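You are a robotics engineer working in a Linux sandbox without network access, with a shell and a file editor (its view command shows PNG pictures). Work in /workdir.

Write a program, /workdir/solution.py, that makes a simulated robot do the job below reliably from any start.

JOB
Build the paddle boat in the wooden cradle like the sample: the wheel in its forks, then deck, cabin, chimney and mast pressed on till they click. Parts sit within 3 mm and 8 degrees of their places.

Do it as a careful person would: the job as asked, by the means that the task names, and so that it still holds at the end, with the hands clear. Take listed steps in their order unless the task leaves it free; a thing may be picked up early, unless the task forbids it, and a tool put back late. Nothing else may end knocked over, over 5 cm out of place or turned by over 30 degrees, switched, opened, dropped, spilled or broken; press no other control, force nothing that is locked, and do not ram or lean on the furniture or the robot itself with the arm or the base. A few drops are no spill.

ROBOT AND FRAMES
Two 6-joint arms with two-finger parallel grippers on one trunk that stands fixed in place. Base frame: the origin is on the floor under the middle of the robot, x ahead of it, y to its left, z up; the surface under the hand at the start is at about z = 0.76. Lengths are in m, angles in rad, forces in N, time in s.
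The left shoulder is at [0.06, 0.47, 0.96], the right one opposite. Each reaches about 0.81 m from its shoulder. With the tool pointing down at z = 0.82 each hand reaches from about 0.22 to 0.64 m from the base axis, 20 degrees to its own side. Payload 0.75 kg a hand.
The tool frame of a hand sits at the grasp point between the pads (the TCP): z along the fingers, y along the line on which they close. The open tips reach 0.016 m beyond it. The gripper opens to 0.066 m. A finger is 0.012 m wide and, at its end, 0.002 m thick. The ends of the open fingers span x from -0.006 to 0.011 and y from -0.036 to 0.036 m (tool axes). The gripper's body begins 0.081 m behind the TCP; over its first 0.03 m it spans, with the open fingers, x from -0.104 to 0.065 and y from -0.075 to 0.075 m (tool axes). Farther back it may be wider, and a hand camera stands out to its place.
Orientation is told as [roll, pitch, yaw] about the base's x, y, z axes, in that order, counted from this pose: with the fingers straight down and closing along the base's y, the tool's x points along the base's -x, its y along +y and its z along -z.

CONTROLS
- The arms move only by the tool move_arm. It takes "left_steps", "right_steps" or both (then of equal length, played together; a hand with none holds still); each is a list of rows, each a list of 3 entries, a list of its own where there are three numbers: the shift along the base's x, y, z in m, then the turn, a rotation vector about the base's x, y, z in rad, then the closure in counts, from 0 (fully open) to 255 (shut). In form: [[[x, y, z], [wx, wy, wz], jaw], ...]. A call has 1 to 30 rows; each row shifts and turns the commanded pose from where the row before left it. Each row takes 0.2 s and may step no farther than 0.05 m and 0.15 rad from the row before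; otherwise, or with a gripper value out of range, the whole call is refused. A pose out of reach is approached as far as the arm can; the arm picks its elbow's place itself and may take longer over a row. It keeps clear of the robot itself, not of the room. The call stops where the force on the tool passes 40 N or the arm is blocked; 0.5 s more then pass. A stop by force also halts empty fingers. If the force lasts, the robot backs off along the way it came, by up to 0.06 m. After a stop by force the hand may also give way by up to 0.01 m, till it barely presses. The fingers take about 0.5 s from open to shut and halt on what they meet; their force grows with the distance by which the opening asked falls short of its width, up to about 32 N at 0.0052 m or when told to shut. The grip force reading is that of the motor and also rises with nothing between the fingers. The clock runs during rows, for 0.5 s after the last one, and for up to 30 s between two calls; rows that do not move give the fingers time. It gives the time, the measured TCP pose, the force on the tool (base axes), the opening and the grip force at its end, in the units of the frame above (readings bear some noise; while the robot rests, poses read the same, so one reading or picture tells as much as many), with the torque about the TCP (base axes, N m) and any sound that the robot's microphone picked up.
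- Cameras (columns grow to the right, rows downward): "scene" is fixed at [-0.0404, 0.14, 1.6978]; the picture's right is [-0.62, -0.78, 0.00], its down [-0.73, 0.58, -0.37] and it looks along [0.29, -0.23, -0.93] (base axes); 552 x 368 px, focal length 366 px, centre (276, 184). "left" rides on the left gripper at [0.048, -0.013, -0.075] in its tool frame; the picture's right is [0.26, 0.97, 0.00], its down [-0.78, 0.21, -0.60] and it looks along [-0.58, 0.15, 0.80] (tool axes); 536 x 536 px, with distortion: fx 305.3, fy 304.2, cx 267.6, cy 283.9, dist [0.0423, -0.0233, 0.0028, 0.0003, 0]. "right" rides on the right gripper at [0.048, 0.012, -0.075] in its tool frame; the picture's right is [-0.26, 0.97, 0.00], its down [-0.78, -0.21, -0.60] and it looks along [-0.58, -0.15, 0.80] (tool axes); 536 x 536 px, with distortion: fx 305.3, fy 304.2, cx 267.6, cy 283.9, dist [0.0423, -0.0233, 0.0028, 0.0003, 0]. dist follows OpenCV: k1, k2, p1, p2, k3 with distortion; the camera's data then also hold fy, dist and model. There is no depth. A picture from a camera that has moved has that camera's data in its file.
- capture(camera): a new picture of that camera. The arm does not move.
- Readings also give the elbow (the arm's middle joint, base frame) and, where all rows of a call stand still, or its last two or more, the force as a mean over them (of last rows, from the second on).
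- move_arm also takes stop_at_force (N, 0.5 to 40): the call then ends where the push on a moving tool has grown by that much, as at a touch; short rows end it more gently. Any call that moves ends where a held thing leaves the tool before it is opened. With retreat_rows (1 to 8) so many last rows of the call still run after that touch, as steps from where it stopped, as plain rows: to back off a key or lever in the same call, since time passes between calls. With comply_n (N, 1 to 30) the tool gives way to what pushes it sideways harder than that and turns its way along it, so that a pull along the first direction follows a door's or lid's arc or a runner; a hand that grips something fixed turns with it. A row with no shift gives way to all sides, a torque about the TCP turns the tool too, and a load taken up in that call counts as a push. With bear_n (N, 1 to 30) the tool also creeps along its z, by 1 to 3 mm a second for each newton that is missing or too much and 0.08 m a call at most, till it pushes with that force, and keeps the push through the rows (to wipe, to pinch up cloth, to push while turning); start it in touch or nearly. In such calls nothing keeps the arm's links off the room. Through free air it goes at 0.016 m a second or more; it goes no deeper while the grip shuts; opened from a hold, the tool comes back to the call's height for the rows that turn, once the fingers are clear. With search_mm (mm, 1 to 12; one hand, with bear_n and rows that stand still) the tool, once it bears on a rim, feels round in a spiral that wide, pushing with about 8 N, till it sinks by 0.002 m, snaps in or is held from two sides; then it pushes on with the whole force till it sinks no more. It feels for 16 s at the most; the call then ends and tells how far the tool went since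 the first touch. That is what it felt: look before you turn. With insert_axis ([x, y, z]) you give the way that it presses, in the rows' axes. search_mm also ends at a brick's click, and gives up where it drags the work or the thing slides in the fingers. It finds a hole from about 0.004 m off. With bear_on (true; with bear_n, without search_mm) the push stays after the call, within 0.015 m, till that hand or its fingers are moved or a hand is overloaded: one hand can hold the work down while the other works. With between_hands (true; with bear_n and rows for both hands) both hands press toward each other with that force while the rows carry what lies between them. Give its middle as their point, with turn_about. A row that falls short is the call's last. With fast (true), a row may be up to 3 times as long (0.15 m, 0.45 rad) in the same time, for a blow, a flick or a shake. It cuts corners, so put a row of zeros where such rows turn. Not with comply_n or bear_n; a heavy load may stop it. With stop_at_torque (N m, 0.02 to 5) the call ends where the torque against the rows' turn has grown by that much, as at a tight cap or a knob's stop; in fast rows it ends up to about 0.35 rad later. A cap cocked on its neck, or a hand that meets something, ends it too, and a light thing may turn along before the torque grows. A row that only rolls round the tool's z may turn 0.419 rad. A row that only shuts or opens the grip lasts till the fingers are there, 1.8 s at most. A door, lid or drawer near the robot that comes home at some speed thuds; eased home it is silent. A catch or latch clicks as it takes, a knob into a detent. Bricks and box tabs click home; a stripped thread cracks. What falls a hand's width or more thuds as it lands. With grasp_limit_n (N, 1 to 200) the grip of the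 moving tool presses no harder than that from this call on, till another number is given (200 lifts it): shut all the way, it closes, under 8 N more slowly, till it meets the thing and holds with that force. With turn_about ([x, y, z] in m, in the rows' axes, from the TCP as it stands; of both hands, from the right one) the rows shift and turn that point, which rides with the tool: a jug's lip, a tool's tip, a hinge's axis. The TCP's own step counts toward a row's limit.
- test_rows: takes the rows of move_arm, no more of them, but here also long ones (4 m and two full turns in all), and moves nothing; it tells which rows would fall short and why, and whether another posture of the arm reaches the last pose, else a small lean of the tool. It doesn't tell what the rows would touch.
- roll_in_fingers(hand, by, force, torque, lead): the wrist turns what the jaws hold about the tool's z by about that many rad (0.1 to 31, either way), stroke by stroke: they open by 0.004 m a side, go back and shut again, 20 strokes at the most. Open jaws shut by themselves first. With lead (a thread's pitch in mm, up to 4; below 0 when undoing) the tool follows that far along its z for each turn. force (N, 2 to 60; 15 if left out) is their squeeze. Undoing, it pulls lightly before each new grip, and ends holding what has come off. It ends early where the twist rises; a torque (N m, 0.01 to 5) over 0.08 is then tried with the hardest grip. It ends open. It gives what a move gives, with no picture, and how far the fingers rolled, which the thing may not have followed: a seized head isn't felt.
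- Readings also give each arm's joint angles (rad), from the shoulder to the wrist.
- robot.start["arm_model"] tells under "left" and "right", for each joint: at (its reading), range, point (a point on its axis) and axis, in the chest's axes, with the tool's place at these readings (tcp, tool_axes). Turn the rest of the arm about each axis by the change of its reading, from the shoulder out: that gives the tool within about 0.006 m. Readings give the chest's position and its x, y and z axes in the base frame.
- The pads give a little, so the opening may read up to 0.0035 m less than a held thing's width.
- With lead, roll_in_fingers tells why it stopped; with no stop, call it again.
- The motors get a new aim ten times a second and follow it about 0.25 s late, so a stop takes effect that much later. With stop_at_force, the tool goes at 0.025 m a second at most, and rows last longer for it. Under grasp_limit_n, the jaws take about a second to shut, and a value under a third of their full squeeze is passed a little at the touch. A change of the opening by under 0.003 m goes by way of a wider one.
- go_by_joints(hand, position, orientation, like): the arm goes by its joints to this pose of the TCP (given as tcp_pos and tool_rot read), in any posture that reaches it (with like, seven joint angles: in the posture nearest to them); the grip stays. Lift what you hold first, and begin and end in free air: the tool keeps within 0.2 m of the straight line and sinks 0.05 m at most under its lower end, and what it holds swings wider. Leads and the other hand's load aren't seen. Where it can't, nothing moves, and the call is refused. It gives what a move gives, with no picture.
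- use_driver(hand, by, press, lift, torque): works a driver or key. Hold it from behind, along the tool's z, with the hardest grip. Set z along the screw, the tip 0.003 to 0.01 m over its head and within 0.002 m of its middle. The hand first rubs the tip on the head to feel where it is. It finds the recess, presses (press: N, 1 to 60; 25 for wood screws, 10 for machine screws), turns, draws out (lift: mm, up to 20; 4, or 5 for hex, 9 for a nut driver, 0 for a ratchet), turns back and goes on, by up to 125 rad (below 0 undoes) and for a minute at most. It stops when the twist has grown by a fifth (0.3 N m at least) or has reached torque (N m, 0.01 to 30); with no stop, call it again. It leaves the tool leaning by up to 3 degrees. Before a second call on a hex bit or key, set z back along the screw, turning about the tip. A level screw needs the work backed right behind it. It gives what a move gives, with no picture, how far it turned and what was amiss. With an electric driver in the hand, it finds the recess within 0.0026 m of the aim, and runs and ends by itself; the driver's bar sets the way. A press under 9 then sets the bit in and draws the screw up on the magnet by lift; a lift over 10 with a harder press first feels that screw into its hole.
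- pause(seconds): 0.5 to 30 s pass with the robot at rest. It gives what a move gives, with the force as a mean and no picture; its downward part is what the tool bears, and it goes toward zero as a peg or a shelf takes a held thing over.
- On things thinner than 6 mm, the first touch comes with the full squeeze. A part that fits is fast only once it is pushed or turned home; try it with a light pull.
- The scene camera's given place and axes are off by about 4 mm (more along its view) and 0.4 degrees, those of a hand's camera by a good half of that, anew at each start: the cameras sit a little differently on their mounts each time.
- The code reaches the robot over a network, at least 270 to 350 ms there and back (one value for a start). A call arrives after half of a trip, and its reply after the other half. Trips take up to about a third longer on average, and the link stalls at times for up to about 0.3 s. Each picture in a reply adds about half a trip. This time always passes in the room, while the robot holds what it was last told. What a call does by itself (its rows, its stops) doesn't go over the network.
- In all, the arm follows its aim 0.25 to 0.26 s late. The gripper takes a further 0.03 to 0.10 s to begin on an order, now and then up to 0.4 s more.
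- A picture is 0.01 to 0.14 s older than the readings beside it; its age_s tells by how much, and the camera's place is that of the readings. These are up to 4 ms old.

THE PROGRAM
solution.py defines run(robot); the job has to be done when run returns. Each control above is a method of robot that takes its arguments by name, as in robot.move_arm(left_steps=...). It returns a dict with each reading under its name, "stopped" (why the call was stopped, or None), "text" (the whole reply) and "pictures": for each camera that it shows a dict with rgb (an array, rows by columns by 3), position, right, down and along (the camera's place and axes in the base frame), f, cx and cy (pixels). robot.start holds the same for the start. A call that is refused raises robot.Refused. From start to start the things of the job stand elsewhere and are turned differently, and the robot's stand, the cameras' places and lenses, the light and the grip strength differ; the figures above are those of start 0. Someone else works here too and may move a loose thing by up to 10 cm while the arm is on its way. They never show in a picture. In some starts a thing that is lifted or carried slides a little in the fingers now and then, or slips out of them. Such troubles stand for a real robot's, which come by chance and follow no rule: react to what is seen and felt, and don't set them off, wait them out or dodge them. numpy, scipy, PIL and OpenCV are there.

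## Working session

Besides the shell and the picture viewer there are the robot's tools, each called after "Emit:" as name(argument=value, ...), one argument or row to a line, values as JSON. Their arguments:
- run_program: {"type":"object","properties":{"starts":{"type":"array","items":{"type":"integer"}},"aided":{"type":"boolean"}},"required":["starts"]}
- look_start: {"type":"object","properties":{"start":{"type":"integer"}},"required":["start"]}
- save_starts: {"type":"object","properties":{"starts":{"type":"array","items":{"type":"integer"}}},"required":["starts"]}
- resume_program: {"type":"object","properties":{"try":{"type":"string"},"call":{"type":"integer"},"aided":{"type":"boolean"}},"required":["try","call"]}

Start 0 reads:
t: 0.0
left_tcp_pos: [0.3534, 0.0163, 0.9746]
left_tool_rot: [0.012, 0.009, -0.002]
left_force: [-1.1, 0.6, -0.1]
left_ft_torque: [-0.02, -0.02, 0.01]
left_gripper_width: 0.066
left_gripper_force: 0.1
left_joint angles: [0.997, 0.733, 0.0, 0.733, 0.002, 1.691, 0.995]
left_elbow: [0.1932, 0.265, 1.1444]
right_tcp_pos: [0.338, -0.2461, 1.1063]
right_tool_rot: [-0.007, 0.005, 0.0]
right_force: [0.7, 0.0, 0.3]
right_ft_torque: [-0.01, 0.0, -0.01]
right_gripper_width: 0.0659
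right_gripper_force: 0.1
right_joint angles: [0.679, 0.01, 0.0, 1.405, -0.002, 1.735, 0.677]
right_elbow: [0.1111, -0.4292, 1.2588]
chest position: [-0.0001, -0.0001, 0.9599]
chest axes: [[1.0, -0.0002, 0.0], [0.0002, 1.0, 0.0], [0.0, 0.0, 1.0]]
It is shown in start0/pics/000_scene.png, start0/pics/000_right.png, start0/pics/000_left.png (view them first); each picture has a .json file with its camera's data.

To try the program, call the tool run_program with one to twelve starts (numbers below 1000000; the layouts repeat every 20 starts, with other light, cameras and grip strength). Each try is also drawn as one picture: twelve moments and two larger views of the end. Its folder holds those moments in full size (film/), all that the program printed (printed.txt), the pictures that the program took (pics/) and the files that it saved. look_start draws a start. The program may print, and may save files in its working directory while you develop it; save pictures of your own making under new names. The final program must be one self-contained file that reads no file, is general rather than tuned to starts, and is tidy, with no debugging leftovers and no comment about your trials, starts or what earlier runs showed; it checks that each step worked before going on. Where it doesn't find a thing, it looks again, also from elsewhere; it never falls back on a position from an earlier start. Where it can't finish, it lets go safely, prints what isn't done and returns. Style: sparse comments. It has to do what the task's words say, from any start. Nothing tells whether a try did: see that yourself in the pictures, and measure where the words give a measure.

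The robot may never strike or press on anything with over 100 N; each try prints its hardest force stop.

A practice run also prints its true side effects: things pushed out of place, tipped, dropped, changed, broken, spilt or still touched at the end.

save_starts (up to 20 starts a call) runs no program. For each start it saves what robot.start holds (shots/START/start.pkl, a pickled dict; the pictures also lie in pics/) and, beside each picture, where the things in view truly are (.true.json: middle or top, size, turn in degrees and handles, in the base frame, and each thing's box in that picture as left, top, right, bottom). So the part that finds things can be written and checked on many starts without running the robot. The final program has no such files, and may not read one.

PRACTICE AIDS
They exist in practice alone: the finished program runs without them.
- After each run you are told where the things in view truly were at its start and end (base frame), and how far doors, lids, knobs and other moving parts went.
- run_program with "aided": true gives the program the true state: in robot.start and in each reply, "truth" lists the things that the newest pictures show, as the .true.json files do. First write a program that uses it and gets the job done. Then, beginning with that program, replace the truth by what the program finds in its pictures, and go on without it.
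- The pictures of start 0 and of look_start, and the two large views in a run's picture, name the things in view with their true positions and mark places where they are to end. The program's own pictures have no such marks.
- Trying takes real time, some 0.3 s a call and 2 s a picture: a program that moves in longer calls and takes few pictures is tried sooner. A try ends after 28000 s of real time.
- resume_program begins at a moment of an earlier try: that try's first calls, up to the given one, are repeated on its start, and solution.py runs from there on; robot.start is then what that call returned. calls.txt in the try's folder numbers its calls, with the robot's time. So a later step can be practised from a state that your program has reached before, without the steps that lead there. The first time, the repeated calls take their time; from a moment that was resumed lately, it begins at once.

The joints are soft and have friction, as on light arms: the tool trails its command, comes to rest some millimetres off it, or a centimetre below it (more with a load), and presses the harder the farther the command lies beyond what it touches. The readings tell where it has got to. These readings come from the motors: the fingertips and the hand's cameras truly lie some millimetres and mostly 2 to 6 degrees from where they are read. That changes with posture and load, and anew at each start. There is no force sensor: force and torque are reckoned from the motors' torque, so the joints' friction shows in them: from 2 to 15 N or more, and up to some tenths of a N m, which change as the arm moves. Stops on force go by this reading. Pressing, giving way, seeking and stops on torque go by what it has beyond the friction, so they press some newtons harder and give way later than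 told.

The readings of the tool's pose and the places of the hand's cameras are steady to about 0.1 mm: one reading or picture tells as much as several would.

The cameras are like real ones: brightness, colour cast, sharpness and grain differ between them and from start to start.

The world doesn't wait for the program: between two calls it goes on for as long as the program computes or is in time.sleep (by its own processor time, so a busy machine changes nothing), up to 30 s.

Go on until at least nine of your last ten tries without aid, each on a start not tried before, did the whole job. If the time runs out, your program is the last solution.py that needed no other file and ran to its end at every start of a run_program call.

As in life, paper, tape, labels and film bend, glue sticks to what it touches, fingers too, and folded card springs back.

```bash
cd /workdir; ls -laR . | head -50; cat start0/pics/*.json; nproc; free -g; python3 -V; pip list 2>/dev/null
```

```text
.:
total 16
drwxr-xr-x  4 agent agent 4096 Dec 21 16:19 .
drwxr-xr-x 22 root  root  4096 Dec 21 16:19 ..
drwxr-xr-x  2 agent agent 4096 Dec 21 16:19 pics
drwxr-xr-x  3 agent agent 4096 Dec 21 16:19 start0

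./pics:
total 8
drwxr-xr-x 2 agent agent 4096 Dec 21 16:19 .
drwxr-xr-x 4 agent agent 4096 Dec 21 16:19 ..

./start0:
total 12
drwxr-xr-x 3 agent agent 4096 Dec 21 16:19 .
drwxr-xr-x 4 agent agent 4096 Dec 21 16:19 ..
drwxr-xr-x 2 agent agent 4096 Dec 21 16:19 pics

./start0/pics:
total 1036
drwxr-xr-x 2 agent agent   4096 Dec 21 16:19 .
drwxr-xr-x 3 agent agent   4096 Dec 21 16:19 ..
-rw-r--r-- 1 agent agent    275 Jan  1  1970 000_left.json
-rw-r--r-- 1 agent agent 396643 Jan  1  1970 000_left.png
-rw-r--r-- 1 agent agent    279 Jan  1  1970 000_right.json
-rw-r--r-- 1 agent agent 354803 Jan  1  1970 000_right.png
-rw-r--r-- 1 agent agent    195 Jan  1  1970 000_scene.json
-rw-r--r-- 1 agent agent 283197 Jan  1  1970 000_scene.png
{"position": [0.3071, 0.0027, 1.0499], "right": [-0.2545, 0.967, 0.0149], "down": [0.7821, 0.1966, 0.5912], "along": [0.5688, 0.1622, -0.8063], "f": 305.3, "cx": 267.6, "cy": 283.9, "fy": 304.2, "dist": [0.0423, -0.0233, 0.0028, 0.0003, 0], "model": "radial", "age_s": 0.106}{"position": [0.2907, -0.2338, 1.1814], "right": [0.2556, 0.9667, -0.0079], "down": [0.7793, -0.2012, 0.5934], "along": [0.5721, -0.1578, -0.8049], "f": 305.3, "cx": 267.6, "cy": 283.9, "fy": 304.2, "dist": [0.0423, -0.0233, 0.0028, 0.0003, 0], "model": "radial", "age_s": 0.093}{"position": [-0.0404, 0.14, 1.6978], "right": [-0.6201, -0.7845, 0.0], "down": [-0.73, 0.577, -0.3663], "along": [0.2874, -0.2271, -0.9305], "f": 366.4, "cx": 276.0, "cy": 184.0, "age_s": 0.103}2
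               total        used        free      shared  buff/cache   available
Mem:               3           0           3           0           0           3
Swap:              0           0           0
Python 3.13.15
```

View /workdir/start0/pics/000_scene.png

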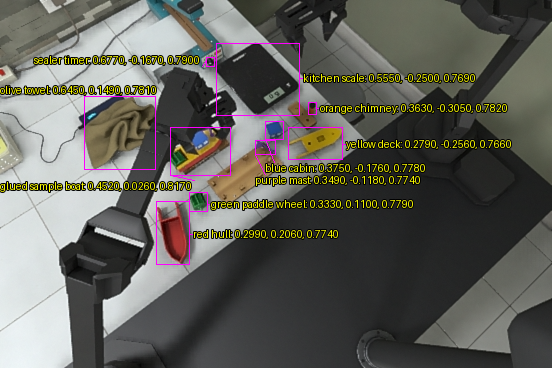

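View /workdir/start0/pics/000_left.png

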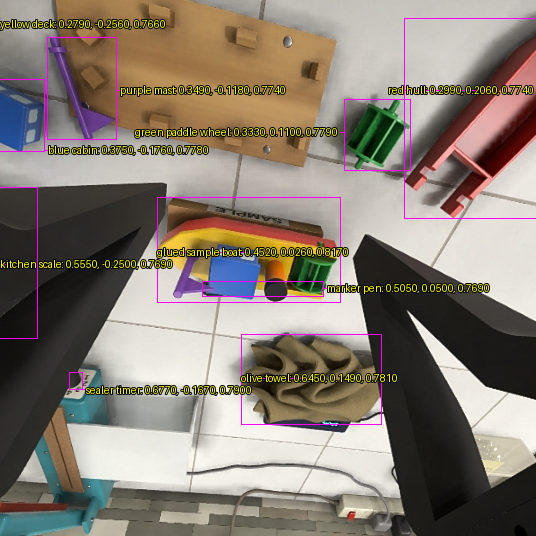

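View /workdir/start0/pics/000_right.png

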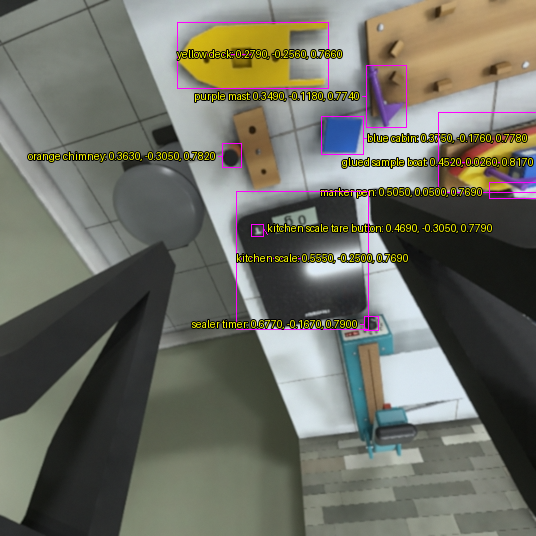

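Emit:
save_starts(
  starts=[0,1,2,3,4,5,6,7,8,9,10,11,12,13,14,15,16,17,18,19],
)

```text
shots/0: start.pkl, pics/000_scene.true.json, pics/000_right.true.json, pics/000_left.true.json
shots/1: start.pkl, pics/000_scene.true.json, pics/000_right.true.json, pics/000_left.true.json
shots/2: start.pkl, pics/000_scene.true.json, pics/000_right.true.json, pics/000_left.true.json
shots/3: start.pkl, pics/000_scene.true.json, pics/000_right.true.json, pics/000_left.true.json
shots/4: start.pkl, pics/000_scene.true.json, pics/000_right.true.json, pics/000_left.true.json
shots/5: start.pkl, pics/000_scene.true.json, pics/000_right.true.json, pics/000_left.true.json
shots/6: start.pkl, pics/000_scene.true.json, pics/000_right.true.json, pics/000_left.true.json
shots/7: start.pkl, pics/000_scene.true.json, pics/000_right.true.json, pics/000_left.true.json
shots/8: start.pkl, pics/000_scene.true.json, pics/000_right.true.json, pics/000_left.true.json
shots/9: start.pkl, pics/000_scene.true.json, pics/000_right.true.json, pics/000_left.true.json
shots/10: start.pkl, pics/000_scene.true.json, pics/000_right.true.json, pics/000_left.true.json
shots/11: start.pkl, pics/000_scene.true.json, pics/000_right.true.json, pics/000_left.true.json
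shots/12: start.pkl, pics/000_scene.true.json, pics/000_right.true.json, pics/000_left.true.json
shots/13: start.pkl, pics/000_scene.true.json, pics/000_right.true.json, pics/000_left.true.json
shots/14: start.pkl, pics/000_scene.true.json, pics/000_right.true.json, pics/000_left.true.json
shots/15: start.pkl, pics/000_scene.true.json, pics/000_right.true.json, pics/000_left.true.json
shots/16: start.pkl, pics/000_scene.true.json, pics/000_right.true.json, pics/000_left.true.json
shots/17: start.pkl, pics/000_scene.true.json, pics/000_right.true.json, pics/000_left.true.json
shots/18: start.pkl, pics/000_scene.true.json, pics/000_right.true.json, pics/000_left.true.json
shots/19: start.pkl, pics/000_scene.true.json, pics/000_right.true.json, pics/000_left.true.json
```

```bash
cd /workdir; ls -R shots/0; cat shots/0/pics/000_scene.true.json; echo; python3 -c "
import pickle
s=pickle.load(open('shots/0/start.pkl','rb'))
for k,v in s.items():
    if k!='pictures': print(k, v)
for k,v in s['pictures'].items(): print(k, {a:b for a,b in v.items() if a!='rgb'})
import cv2, scipy, numpy; print(cv2.__version__, scipy.__version__, numpy.__version__)
"; python3 -c "import matplotlib; print(matplotlib.__version__)"; which gcc g++ cc
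```

```text
shots/0:
pics
start.pkl

shots/0/pics:
000_left.json
000_left.png
000_left.true.json
000_right.json
000_right.png
000_right.true.json
000_scene.json
000_scene.png
000_scene.true.json
{"time_s": 0.0, "things": [{"name": "red hull", "centre": [0.299, 0.206, 0.774], "size": [0.159, 0.054, 0.028], "yaw": 160.0, "tilt": 0, "foot_top_z": [0.76, 0.788], "box": [156, 201, 189, 264]}, {"name": "green paddle wheel", "centre": [0.333, 0.11, 0.779], "size": [0.038, 0.037, 0.056], "yaw": -103.0, "tilt": 90, "foot_top_z": [0.76, 0.797], "box": [189, 192, 207, 211]}, {"name": "yellow deck", "centre": [0.279, -0.256, 0.766], "size": [0.159, 0.054, 0.013], "yaw": -104.0, "tilt": 0, "foot_top_z": [0.76, 0.773], "box": [288, 127, 342, 159]}, {"name": "blue cabin", "centre": [0.375, -0.176, 0.778], "size": [0.04, 0.036, 0.036], "yaw": -107.0, "tilt": 0, "foot_top_z": [0.76, 0.795], "box": [265, 121, 283, 139]}, {"name": "orange chimney", "centre": [0.363, -0.305, 0.782], "size": [0.019, 0.019, 0.044], "yaw": 139.0, "tilt": 0, "foot_top_z": [0.76, 0.804], "box": [308, 102, 316, 114]}, {"name": "purple mast", "centre": [0.349, -0.118, 0.774], "size": [0.032, 0.011, 0.066], "yaw": 103.0, "tilt": 93, "foot_top_z": [0.765, 0.782], "box": [255, 140, 275, 154]}, {"name": "glued sample boat", "centre": [0.452, 0.026, 0.817], "size": [0.162, 0.056, 0.114], "yaw": -90.0, "tilt": 0, "foot_top_z": [0.76, 0.874], "box": [170, 127, 230, 175]}, {"name": "marker pen", "centre": [0.505, 0.05, 0.769], "size": [0.135, 0.02, 0.018], "yaw": -78.0, "tilt": 0, "foot_top_z": [0.76, 0.778]}, {"name": "kitchen scale tare button", "centre": [0.469, -0.305, 0.779], "handles": [[0.469, -0.305, 0.781]], "moves": "slides", "axis": [0.0, 0.0, -1.0], "now": -0.0, "shut_open": [0.0, 0.002]}, {"name": "olive towel",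 "centre": [0.645, 0.149, 0.781], "corners": [[0.715, 0.235, 0.782], [0.595, 0.283, 0.763], [0.606, 0.054, 0.763], [0.724, 0.079, 0.779]], "top_z": 0.828, "box": [84, 96, 155, 169]}, {"name": "kitchen scale", "centre": [0.555, -0.25, 0.769], "size": [0.17, 0.22, 0.018], "yaw": -90.0, "tilt": 0, "foot_top_z": [0.76, 0.778], "box": [216, 43, 299, 115]}, {"name": "sealer timer", "centre": [0.677, -0.167, 0.79], "handles": [[0.675, -0.167, 0.79]], "moves": "turns", "axis": [1.0, 0.0, 0.0], "pivot": [0.684, -0.167, 0.79], "now": -51.4, "shut_open": [-120.0, 120.0], "box": [206, 57, 214, 66]}]}
stopped None
text t: 0.0
left_tcp_pos: [0.3534, 0.0163, 0.9746]
left_tool_rot: [0.012, 0.009, -0.002]
left_force: [-1.1, 0.6, -0.1]
left_ft_torque: [-0.02, -0.02, 0.01]
left_gripper_width: 0.066
left_gripper_force: 0.1
left_joint angles: [0.997, 0.733, 0.0, 0.733, 0.002, 1.691, 0.995]
left_elbow: [0.1932, 0.265, 1.1444]
right_tcp_pos: [0.338, -0.2461, 1.1063]
right_tool_rot: [-0.007, 0.005, 0.0]
right_force: [0.7, 0.0, 0.3]
right_ft_torque: [-0.01, 0.0, -0.01]
right_gripper_width: 0.0659
right_gripper_force: 0.1
right_joint angles: [0.679, 0.01, 0.0, 1.405, -0.002, 1.735, 0.677]
right_elbow: [0.1111, -0.4292, 1.2588]
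chest position: [-0.0001, -0.0001, 0.9599]
chest axes: [[1.0, -0.0002, 0.0], [0.0002, 1.0, 0.0], [0.0, 0.0, 1.0]]
t 0.0
left_tcp_pos [0.3534, 0.0163, 0.9746]
left_tool_rot [0.012, 0.009, -0.002]
left_force [-1.1, 0.6, -0.1]
left_ft_torque [-0.02, -0.02, 0.01]
left_gripper_width 0.066
left_gripper_force 0.1
left_joint angles [0.997, 0.733, 0.0, 0.733, 0.002, 1.691, 0.995]
left_elbow [0.1932, 0.265, 1.1444]
right_tcp_pos [0.338, -0.2461, 1.1063]
right_tool_rot [-0.007, 0.005, 0.0]
right_force [0.7, 0.0, 0.3]
right_ft_torque [-0.01, 0.0, -0.01]
right_gripper_width 0.0659
right_gripper_force 0.1
right_joint angles [0.679, 0.01, 0.0, 1.405, -0.002, 1.735, 0.677]
right_elbow [0.1111, -0.4292, 1.2588]
chest position [-0.0001, -0.0001, 0.9599]
chest axes [[1.0, -0.0002, 0.0], [0.0002, 1.0, 0.0], [0.0, 0.0, 1.0]]
arm_model {'left': {'at': [0.99658, 0.73339, 0.0, 0.73321, 0.0014, 1.69157, 0.99466], 'range': [[-3.05433, 3.05433], [-1.81514, 1.22173], [0.0, 0.0], [0.03491, 3.10669], [-3.05433, 3.05433], [-1.8326, 2.19911], [-3.05433, 3.05433]], 'point': [[0.06, 0.47, -0.0481], [0.06, 0.47, 0.0], [0.06, 0.47, 0.0], [0.1931, 0.2642, 0.183], [0.3011, 0.0972, 0.2039], [0.3551, 0.0137, 0.2143], [0.3541, 0.0151, 0.1095]], 'axis': [[0.0, 0.0, -1.0], [0.8396, 0.5431, 0.0], [0.0, 0.0, 0.0], [0.8396, 0.5431, 0.0], [-0.5402, 0.8351, -0.1041], [0.8397, 0.543, -0.0013], [0.01, -0.013, 0.9999]], 'slides': [False, False, False, False, False, False, False], 'tcp': [0.3532, 0.0163, 0.0145], 'tool_axes': [[-1.0, 0.0012, 0.0092], [0.0013, 0.9999, 0.013], [-0.0092, 0.013, -0.9999]]}, 'right': {'at': [0.67876, 0.0096, 0.0, 1.40499, -0.00105, 1.73556, 0.67701], 'range': [[-3.05433, 3.05433], [-1.81514, 1.22173], [0.0, 0.0], [0.03491, 3.10669], [-3.05433, 3.05433], [-1.8326, 2.19911], [-3.05433, 3.05433]],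 'point': [[0.06, -0.47, -0.048], [0.06, -0.47, 0.0], [0.06, -0.47, 0.0], [0.1086, -0.4308, 0.2994], [0.2624, -0.3068, 0.3305], [0.3393, -0.2447, 0.3461], [0.3386, -0.2454, 0.2413]], 'axis': [[0.0, 0.0, 1.0], [-0.6278, 0.7783, 0.0], [0.0, 0.0, 0.0], [-0.6278, 0.7783, 0.0], [0.7689, 0.6202, 0.1555], [-0.6277, 0.7784, -0.001], [-0.0061, -0.0062, -1.0]], 'slides': [False, False, False, False, False, False, False], 'tcp': [0.3381, -0.246, 0.1463], 'tool_axes': [[-1.0, -0.0009, 0.0053], [-0.0009, 1.0, -0.0062], [-0.0053, -0.0062, -1.0]]}}
scene {'position': array([-0.0404,  0.14  ,  1.6978]), 'right': array([-0.6201, -0.7845,  0.    ]), 'down': array([-0.73  ,  0.577 , -0.3663]), 'along': array([ 0.2874, -0.2271, -0.9305]), 'f': 366.4, 'cx': 276.0, 'cy': 184.0, 'age_s': 0.103}
right {'position': array([ 0.2907, -0.2338,  1.1814]), 'right': array([ 0.2556,  0.9667, -0.0079]), 'down': array([ 0.7793, -0.2012,  0.5934]), 'along': array([ 0.5721, -0.1578, -0.8049]), 'f': 305.3, 'cx': 267.6, 'cy': 283.9, 'fy': 304.2, 'dist': array([ 0.0423, -0.0233,  0.0028,  0.0003,  0.    ]), 'model': 'radial', 'age_s': 0.093}
left {'position': array([0.3071, 0.0027, 1.0499]), 'right': array([-0.2545,  0.967 ,  0.0149]), 'down': array([0.7821, 0.1966, 0.5912]), 'along': array([ 0.5688,  0.1622, -0.8063]), 'f': 305.3, 'cx': 267.6, 'cy': 283.9, 'fy': 304.2, 'dist': array([ 0.0423, -0.0233,  0.0028,  0.0003,  0.    ]), 'model': 'radial', 'age_s': 0.106}
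4.12.0 1.16.1 2.3.5Traceback (most recent call last):
  File "<string>", line 1, in <module>
    import matplotlib; print(matplotlib.__version__)
    ^^^^^^^^^^^^^^^^^
ModuleNotFoundError: No module named 'matplotlib'
which: no gcc in (/usr/local/sbin:/usr/local/bin:/usr/sbin:/usr/bin:/sbin:/bin)
which: no g++ in (/usr/local/sbin:/usr/local/bin:/usr/sbin:/usr/bin:/sbin:/bin)
which: no cc in (/usr/local/sbin:/usr/local/bin:/usr/sbin:/usr/bin:/sbin:/bin)
```

Emit:
look_start(
  start=1,
)

```text
t: 0.0
left_tcp_pos: [0.3739, 0.1873, 1.0051]
left_tool_rot: [0.009, 0.009, 0.0]
left_force: [0.5, 1.0, 0.0]
left_ft_torque: [0.02, 0.01, -0.01]
left_gripper_width: 0.0662
left_gripper_force: 0.1
left_joint angles: [0.733, 0.232, 0.0, 1.45, 0.0, 1.471, 0.731]
left_elbow: [0.1558, 0.3865, 1.2359]
right_tcp_pos: [0.2748, -0.0915, 1.0577]
right_tool_rot: [-0.01, 0.004, 0.002]
right_force: [-0.8, -0.3, -0.2]
right_ft_torque: [-0.03, -0.02, 0.03]
right_gripper_width: 0.066
right_gripper_force: 0.2
right_joint angles: [1.054, 0.274, 0.0, 1.215, 0.0, 1.663, 1.052]
right_elbow: [0.1261, -0.3474, 1.2348]
chest position: [0.0001, -0.0, 0.9598]
chest axes: [[1.0, -0.0002, 0.0], [0.0002, 1.0, 0.0], [0.0, 0.0, 1.0]]
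pictures: runs/002_start1/pics/000_scene.png, runs/002_start1/pics/000_right.png, runs/002_start1/pics/000_left.png
```

```bash
cd /workdir; python3 -c "
from PIL import Image
for k in range(2):
    W=Image.new('RGB',(552*3,368*4))
    for i in range(10):
        W.paste(Image.open(f'shots/{k*10+i}/pics/000_scene.png'),((i%3)*552,(i//3)*368))
    W.save(f'pics/scenes{k}.png')
"
python3 - <<'E'
import json
for i in range(20):
    seen={}
    for c in ['scene','left','right']:
        for t in json.load(open(f'/workdir/shots/{i}/pics/000_{c}.true.json'))['things']:
            seen[t['name']]=t
    print('---',i)
    oth=[]
    for n,t in seen.items():
        if any(w in n for w in ['hull','wheel','deck','cabin','chimney','mast','sample','cradle']):
            print('  ',n,t['centre'],t.get('size'),t.get('yaw'),t.get('tilt'),t.get('foot_top_z'))
        else: oth.append(n)
    print('   ',oth)
E
```

```text
--- 0
   red hull [0.299, 0.206, 0.774] [0.159, 0.054, 0.028] 160.0 0 [0.76, 0.788]
   green paddle wheel [0.333, 0.11, 0.779] [0.038, 0.037, 0.056] -103.0 90 [0.76, 0.797]
   yellow deck [0.279, -0.256, 0.766] [0.159, 0.054, 0.013] -104.0 0 [0.76, 0.773]
   blue cabin [0.375, -0.176, 0.778] [0.04, 0.036, 0.036] -107.0 0 [0.76, 0.795]
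   orange chimney [0.363, -0.305, 0.782] [0.019, 0.019, 0.044] 139.0 0 [0.76, 0.804]
   purple mast [0.349, -0.118, 0.774] [0.032, 0.011, 0.066] 103.0 93 [0.765, 0.782]
   glued sample boat [0.452, 0.026, 0.817] [0.162, 0.056, 0.114] -90.0 0 [0.76, 0.874]
    ['marker pen', 'kitchen scale tare button', 'olive towel', 'kitchen scale', 'sealer timer']
--- 1
   red hull [0.393, 0.327, 0.774] [0.159, 0.054, 0.028] -9.0 0 [0.76, 0.788]
   green paddle wheel [0.471, 0.204, 0.779] [0.038, 0.037, 0.056] -105.0 90 [0.76, 0.797]
   yellow deck [0.415, -0.221, 0.766] [0.159, 0.054, 0.013] 169.0 0 [0.76, 0.773]
   blue cabin [0.471, -0.088, 0.778] [0.04, 0.036, 0.036] -14.0 0 [0.76, 0.795]
   orange chimney [0.582, -0.024, 0.782] [0.019, 0.019, 0.044] -106.0 0 [0.76, 0.803]
   purple mast [0.438, 0.009, 0.774] [0.032, 0.011, 0.066] -126.0 92 [0.765, 0.782]
   glued sample boat [0.552, 0.126, 0.817] [0.162, 0.056, 0.114] -90.0 0 [0.76, 0.874]
    ['marker pen', 'kitchen scale tare button', 'olive towel']
--- 2
   red hull [0.36, 0.297, 0.774] [0.159, 0.054, 0.028] -84.0 0 [0.76, 0.788]
   green paddle wheel [0.457, 0.207, 0.779] [0.038, 0.037, 0.056] -70.0 90 [0.76, 0.797]
   yellow deck [0.34, -0.164, 0.766] [0.159, 0.054, 0.013] -93.0 0 [0.76, 0.773]
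   blue cabin [0.435, -0.24, 0.778] [0.04, 0.036, 0.036] 68.0 0 [0.76, 0.795]
   orange chimney [0.424, -0.074, 0.782] [0.019, 0.019, 0.044] -146.0 0 [0.76, 0.803]
   purple mast [0.436, -0.153, 0.764] [0.032, 0.011, 0.066] -70.0 92 [0.755, 0.772]
   glued sample boat [0.552, 0.126, 0.817] [0.162, 0.056, 0.114] -90.0 0 [0.76, 0.874]
    ['kitchen scale tare button', 'kitchen scale', 'marker pen', 'sealer timer']
--- 3
   red hull [0.369, 0.31, 0.774] [0.159, 0.054, 0.028] 168.0 0 [0.76, 0.788]
   green paddle wheel [0.32, 0.146, 0.779] [0.038, 0.037, 0.056] -71.0 90 [0.76, 0.797]
   yellow deck [0.285, -0.199, 0.766] [0.159, 0.054, 0.013] -90.0 0 [0.76, 0.773]
   blue cabin [0.399, -0.274, 0.778] [0.04, 0.036, 0.036] 35.0 0 [0.76, 0.795]
   orange chimney [0.369, 0.055, 0.792] [0.019, 0.019, 0.044] -83.0 0 [0.77, 0.813]
   purple mast [0.428, -0.016, 0.77] [0.032, 0.011, 0.066] 0.0 92 [0.755, 0.784]
   glued sample boat [0.502, 0.076, 0.817] [0.162, 0.056, 0.114] -90.0 0 [0.76, 0.874]
    ['marker pen', 'kitchen scale tare button', 'olive towel']
--- 4
   red hull [0.337, 0.387, 0.774] [0.159, 0.054, 0.028] -60.0 0 [0.76, 0.788]
   green paddle wheel [0.423, 0.248, 0.779] [0.038, 0.037, 0.056] -90.0 90 [0.76, 0.797]
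   yellow deck [0.372, -0.047, 0.766] [0.159, 0.054, 0.013] 23.0 0 [0.76, 0.773]
   blue cabin [0.478, 0.054, 0.778] [0.04, 0.036, 0.036] 74.0 0 [0.76, 0.795]
   orange chimney [0.309, -0.148, 0.782] [0.019, 0.019, 0.044] -84.0 0 [0.76, 0.804]
   purple mast [0.376, 0.074, 0.774] [0.032, 0.011, 0.066] -41.0 92 [0.765, 0.782]
   glued sample boat [0.502, 0.176, 0.817] [0.162, 0.056, 0.114] -90.0 0 [0.76, 0.874]
    ['kitchen scale tare button', 'kitchen scale', 'marker pen', 'sealer timer']
--- 5
   red hull [0.43, 0.239, 0.774] [0.159, 0.054, 0.028] -51.0 0 [0.76, 0.788]
   green paddle wheel [0.38, 0.11, 0.779] [0.038, 0.037, 0.056] -90.0 90 [0.76, 0.797]
   yellow deck [0.252, -0.272, 0.766] [0.159, 0.054, 0.013] -95.0 0 [0.76, 0.773]
   blue cabin [0.377, -0.337, 0.778] [0.04, 0.036, 0.036] 45.0 0 [0.76, 0.795]
   orange chimney [0.254, 0.033, 0.782] [0.019, 0.019, 0.044] 158.0 0 [0.76, 0.803]
   purple mast [0.359, -0.1, 0.772] [0.032, 0.011, 0.066] 36.0 93 [0.762, 0.783]
   glued sample boat [0.452, 0.026, 0.817] [0.162, 0.056, 0.114] -90.0 0 [0.76, 0.874]
    ['marker pen', 'olive towel', 'kitchen scale tare button']
--- 6
   red hull [0.355, 0.258, 0.774] [0.159, 0.054, 0.028] 20.0 0 [0.76, 0.788]
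   green paddle wheel [0.409, 0.104, 0.779] [0.038, 0.037, 0.056] -128.0 90 [0.76, 0.797]
   yellow deck [0.307, -0.251, 0.766] [0.159, 0.054, 0.013] -101.0 0 [0.76, 0.773]
   blue cabin [0.526, -0.115, 0.778] [0.04, 0.036, 0.036] -55.0 0 [0.76, 0.795]
   orange chimney [0.462, -0.193, 0.782] [0.019, 0.019, 0.044] 91.0 0 [0.76, 0.803]
   purple mast [0.405, -0.159, 0.768] [0.032, 0.011, 0.066] -19.0 103 [0.753, 0.784]
   glued sample boat [0.502, 0.026, 0.817] [0.162, 0.056, 0.114] -90.0 0 [0.76, 0.874]
    ['marker pen', 'kitchen scale tare button', 'olive towel']
--- 7
   red hull [0.475, 0.382, 0.774] [0.159, 0.054, 0.028] 8.0 0 [0.76, 0.788]
   green paddle wheel [0.342, 0.257, 0.779] [0.038, 0.037, 0.056] -90.0 90 [0.76, 0.797]
   yellow deck [0.327, -0.102, 0.766] [0.159, 0.054, 0.013] -95.0 0 [0.76, 0.773]
   blue cabin [0.441, 0.058, 0.778] [0.04, 0.036, 0.036] 80.0 0 [0.76, 0.795]
   orange chimney [0.43, -0.008, 0.782] [0.019, 0.019, 0.044] -51.0 0 [0.76, 0.803]
   purple mast [0.432, -0.181, 0.764] [0.032, 0.011, 0.066] -58.0 92 [0.755, 0.772]
   glued sample boat [0.502, 0.176, 0.817] [0.162, 0.056, 0.114] -90.0 0 [0.76, 0.874]
    ['kitchen scale tare button', 'marker pen', 'kitchen scale', 'olive towel', 'sealer timer']
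--- 8
   red hull [0.462, 0.225, 0.774] [0.159, 0.054, 0.028] -179.0 0 [0.76, 0.788]
   green paddle wheel [0.377, 0.148, 0.779] [0.038, 0.037, 0.056] -85.0 90 [0.76, 0.797]
   yellow deck [0.259, -0.205, 0.766] [0.159, 0.054, 0.013] -93.0 0 [0.76, 0.773]
   blue cabin [0.403, -0.074, 0.778] [0.04, 0.036, 0.036] 151.0 0 [0.76, 0.795]
   orange chimney [0.46, -0.062, 0.782] [0.019, 0.019, 0.044] 66.0 0 [0.76, 0.804]
   purple mast [0.36, -0.127, 0.764] [0.032, 0.011, 0.066] 119.0 92 [0.755, 0.772]
   glued sample boat [0.452, 0.076, 0.817] [0.162, 0.056, 0.114] -90.0 0 [0.76, 0.874]
    ['marker pen', 'kitchen scale tare button', 'olive towel', 'kitchen scale', 'power bank', 'sealer timer']
--- 9
   red hull [0.374, 0.258, 0.774] [0.159, 0.054, 0.028] 154.0 0 [0.76, 0.788]
   green paddle wheel [0.353, 0.109, 0.779] [0.038, 0.037, 0.056] -86.0 90 [0.76, 0.797]
   yellow deck [0.265, -0.251, 0.766] [0.159, 0.054, 0.013] -90.0 0 [0.76, 0.773]
   blue cabin [0.391, -0.205, 0.778] [0.04, 0.036, 0.036] 46.0 0 [0.76, 0.795]
   orange chimney [0.342, -0.154, 0.769] [0.019, 0.019, 0.044] -140.0 89 [0.755, 0.783]
   purple mast [0.322, -0.081, 0.774] [0.032, 0.011, 0.066] 162.0 92 [0.765, 0.782]
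   glued sample boat [0.452, 0.026, 0.817] [0.162, 0.056, 0.114] -90.0 0 [0.76, 0.874]
    ['kitchen scale tare button', 'kitchen scale', 'marker pen', 'sealer timer', 'olive towel', 'sealer arm']
--- 10
   red hull [0.347, 0.352, 0.774] [0.159, 0.054, 0.028] -133.0 0 [0.76, 0.788]
   green paddle wheel [0.375, 0.205, 0.779] [0.038, 0.037, 0.056] -100.0 90 [0.76, 0.797]
   yellow deck [0.355, -0.089, 0.766] [0.159, 0.054, 0.013] 0.0 0 [0.76, 0.773]
   blue cabin [0.277, -0.023, 0.778] [0.04, 0.036, 0.036] 84.0 0 [0.76, 0.795]
   orange chimney [0.312, 0.053, 0.782] [0.019, 0.019, 0.044] 77.0 0 [0.76, 0.803]
   purple mast [0.44, 0.128, 0.765] [0.032, 0.011, 0.066] -45.0 81 [0.748, 0.783]
   glued sample boat [0.502, 0.126, 0.817] [0.162, 0.056, 0.114] -90.0 0 [0.76, 0.874]
    ['kitchen scale tare button', 'marker pen', 'kitchen scale', 'sealer timer', 'olive towel']
--- 11
   red hull [0.497, 0.341, 0.774] [0.159, 0.054, 0.028] -173.0 0 [0.76, 0.788]
   green paddle wheel [0.407, 0.257, 0.779] [0.038, 0.037, 0.056] -95.0 90 [0.76, 0.797]
   yellow deck [0.302, -0.108, 0.766] [0.159, 0.054, 0.013] -92.0 0 [0.76, 0.773]
   blue cabin [0.535, 0.038, 0.778] [0.04, 0.036, 0.036] -61.0 0 [0.76, 0.795]
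   orange chimney [0.306, 0.057, 0.782] [0.019, 0.019, 0.044] -28.0 0 [0.76, 0.803]
   purple mast [0.316, 0.142, 0.768] [0.032, 0.011, 0.066] -69.0 103 [0.753, 0.784]
   glued sample boat [0.502, 0.176, 0.817] [0.162, 0.056, 0.114] -90.0 0 [0.76, 0.874]
    ['kitchen scale tare button', 'marker pen', 'kitchen scale', 'olive towel', 'sealer timer']
--- 12
   red hull [0.366, 0.369, 0.774] [0.159, 0.054, 0.028] 59.0 0 [0.76, 0.788]
   green paddle wheel [0.418, 0.155, 0.779] [0.038, 0.037, 0.056] -100.0 90 [0.76, 0.797]
   yellow deck [0.323, -0.216, 0.766] [0.159, 0.054, 0.013] -95.0 0 [0.76, 0.773]
   blue cabin [0.419, -0.281, 0.778] [0.04, 0.036, 0.036] -9.0 0 [0.76, 0.795]
   orange chimney [0.401, -0.119, 0.782] [0.019, 0.019, 0.044] 38.0 0 [0.76, 0.803]
   purple mast [0.283, -0.044, 0.764] [0.032, 0.011, 0.066] -166.0 92 [0.755, 0.772]
   glued sample boat [0.502, 0.076, 0.817] [0.162, 0.056, 0.114] -90.0 0 [0.76, 0.874]
    ['kitchen scale tare button', 'marker pen', 'kitchen scale', 'olive towel']
--- 13
   red hull [0.338, 0.244, 0.774] [0.159, 0.054, 0.028] -85.0 0 [0.76, 0.788]
   green paddle wheel [0.43, 0.16, 0.779] [0.038, 0.037, 0.056] -90.0 90 [0.76, 0.797]
   yellow deck [0.305, -0.195, 0.766] [0.159, 0.054, 0.013] -83.0 0 [0.76, 0.773]
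   blue cabin [0.475, -0.062, 0.778] [0.04, 0.036, 0.036] 124.0 0 [0.76, 0.795]
   orange chimney [0.287, -0.022, 0.782] [0.019, 0.019, 0.044] -126.0 0 [0.76, 0.803]
   purple mast [0.413, -0.182, 0.764] [0.032, 0.011, 0.066] -33.0 92 [0.755, 0.772]
   glued sample boat [0.502, 0.076, 0.817] [0.162, 0.056, 0.114] -90.0 0 [0.76, 0.874]
    ['kitchen scale tare button', 'kitchen scale', 'marker pen', 'sealer timer']
--- 14
   red hull [0.401, 0.403, 0.774] [0.159, 0.054, 0.028] -90.0 0 [0.76, 0.788]
   green paddle wheel [0.48, 0.31, 0.779] [0.038, 0.037, 0.056] -90.0 90 [0.76, 0.797]
   yellow deck [0.36, -0.044, 0.766] [0.159, 0.054, 0.013] -101.0 0 [0.76, 0.773]
   blue cabin [0.356, 0.154, 0.778] [0.04, 0.036, 0.036] 154.0 0 [0.76, 0.795]
   orange chimney [0.505, 0.099, 0.782] [0.019, 0.019, 0.044] 58.0 0 [0.76, 0.803]
   purple mast [0.373, 0.059, 0.772] [0.032, 0.011, 0.066] 99.0 92 [0.755, 0.789]
   glued sample boat [0.552, 0.226, 0.817] [0.162, 0.056, 0.114] -90.0 0 [0.76, 0.874]
    ['kitchen scale tare button', 'kitchen scale', 'marker pen']
--- 15
   red hull [0.296, 0.309, 0.774] [0.159, 0.054, 0.028] -42.0 0 [0.76, 0.788]
   green paddle wheel [0.361, 0.159, 0.779] [0.038, 0.037, 0.056] -89.0 90 [0.76, 0.797]
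   yellow deck [0.265, -0.215, 0.766] [0.159, 0.054, 0.013] -84.0 0 [0.76, 0.773]
   blue cabin [0.346, -0.129, 0.778] [0.04, 0.036, 0.036] 84.0 0 [0.76, 0.795]
   orange chimney [0.39, 0.045, 0.782] [0.019, 0.019, 0.044] 16.0 0 [0.76, 0.803]
   purple mast [0.275, -0.031, 0.768] [0.032, 0.011, 0.066] -27.0 102 [0.753, 0.784]
   glued sample boat [0.452, 0.076, 0.817] [0.162, 0.056, 0.114] -90.0 0 [0.76, 0.874]
    ['marker pen', 'kitchen scale tare button', 'kitchen scale', 'olive towel']
--- 16
   red hull [0.387, 0.371, 0.774] [0.159, 0.054, 0.028] 32.0 0 [0.76, 0.788]
   green paddle wheel [0.418, 0.249, 0.779] [0.038, 0.037, 0.056] -86.0 90 [0.76, 0.797]
   yellow deck [0.302, -0.086, 0.766] [0.159, 0.054, 0.013] -95.0 0 [0.76, 0.773]
   blue cabin [0.425, -0.043, 0.778] [0.04, 0.036, 0.036] -145.0 0 [0.76, 0.795]
   orange chimney [0.447, 0.139, 0.782] [0.019, 0.019, 0.044] -109.0 0 [0.76, 0.803]
   purple mast [0.442, -0.186, 0.764] [0.032, 0.011, 0.066] 174.0 92 [0.755, 0.772]
   glued sample boat [0.502, 0.176, 0.817] [0.162, 0.056, 0.114] -90.0 0 [0.76, 0.874]
    ['marker pen', 'kitchen scale tare button', 'olive towel', 'kitchen scale']
--- 17
   red hull [0.445, 0.337, 0.774] [0.159, 0.054, 0.028] -69.0 0 [0.76, 0.788]
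   green paddle wheel [0.454, 0.194, 0.779] [0.038, 0.037, 0.056] -92.0 90 [0.76, 0.797]
   yellow deck [0.375, -0.151, 0.766] [0.159, 0.054, 0.013] 97.0 0 [0.76, 0.773]
   blue cabin [0.498, -0.127, 0.778] [0.04, 0.036, 0.036] -54.0 0 [0.76, 0.795]
   orange chimney [0.431, 0.107, 0.792] [0.019, 0.019, 0.044] 50.0 0 [0.77, 0.813]
   purple mast [0.381, -0.033, 0.772] [0.032, 0.011, 0.066] 80.0 92 [0.755, 0.789]
   glued sample boat [0.552, 0.126, 0.817] [0.162, 0.056, 0.114] -90.0 0 [0.76, 0.874]
    ['kitchen scale tare button', 'kitchen scale', 'marker pen', 'olive towel']
--- 18
   red hull [0.383, 0.373, 0.774] [0.159, 0.054, 0.028] 148.0 0 [0.76, 0.788]
   green paddle wheel [0.339, 0.203, 0.779] [0.038, 0.037, 0.056] -97.0 90 [0.76, 0.797]
   yellow deck [0.274, -0.166, 0.766] [0.159, 0.054, 0.013] -109.0 0 [0.76, 0.773]
   blue cabin [0.395, -0.108, 0.778] [0.04, 0.036, 0.036] -170.0 0 [0.76, 0.795]
   orange chimney [0.447, -0.024, 0.782] [0.019, 0.019, 0.044] -105.0 0 [0.76, 0.804]
   purple mast [0.337, 0.016, 0.774] [0.032, 0.011, 0.066] 68.0 92 [0.765, 0.782]
   glued sample boat [0.452, 0.126, 0.817] [0.162, 0.056, 0.114] -90.0 0 [0.76, 0.874]
    ['kitchen scale tare button', 'kitchen scale', 'marker pen', 'olive towel', 'sealer timer', 'power bank']
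--- 19
   red hull [0.358, 0.337, 0.774] [0.159, 0.054, 0.028] 94.0 0 [0.76, 0.788]
   green paddle wheel [0.443, 0.25, 0.779] [0.038, 0.037, 0.056] -88.0 90 [0.76, 0.797]
   yellow deck [0.354, -0.098, 0.766] [0.159, 0.054, 0.013] -101.0 0 [0.76, 0.773]
   blue cabin [0.501, -0.029, 0.778] [0.04, 0.036, 0.036] 60.0 0 [0.76, 0.795]
   orange chimney [0.428, -0.069, 0.782] [0.019, 0.019, 0.044] -148.0 0 [0.76, 0.804]
   purple mast [0.433, 0.097, 0.774] [0.032, 0.011, 0.066] -67.0 92 [0.765, 0.782]
   glued sample boat [0.552, 0.176, 0.817] [0.162, 0.056, 0.114] -90.0 0 [0.76, 0.874]
    ['kitchen scale tare button', 'kitchen scale', 'marker pen', 'sealer timer']
```

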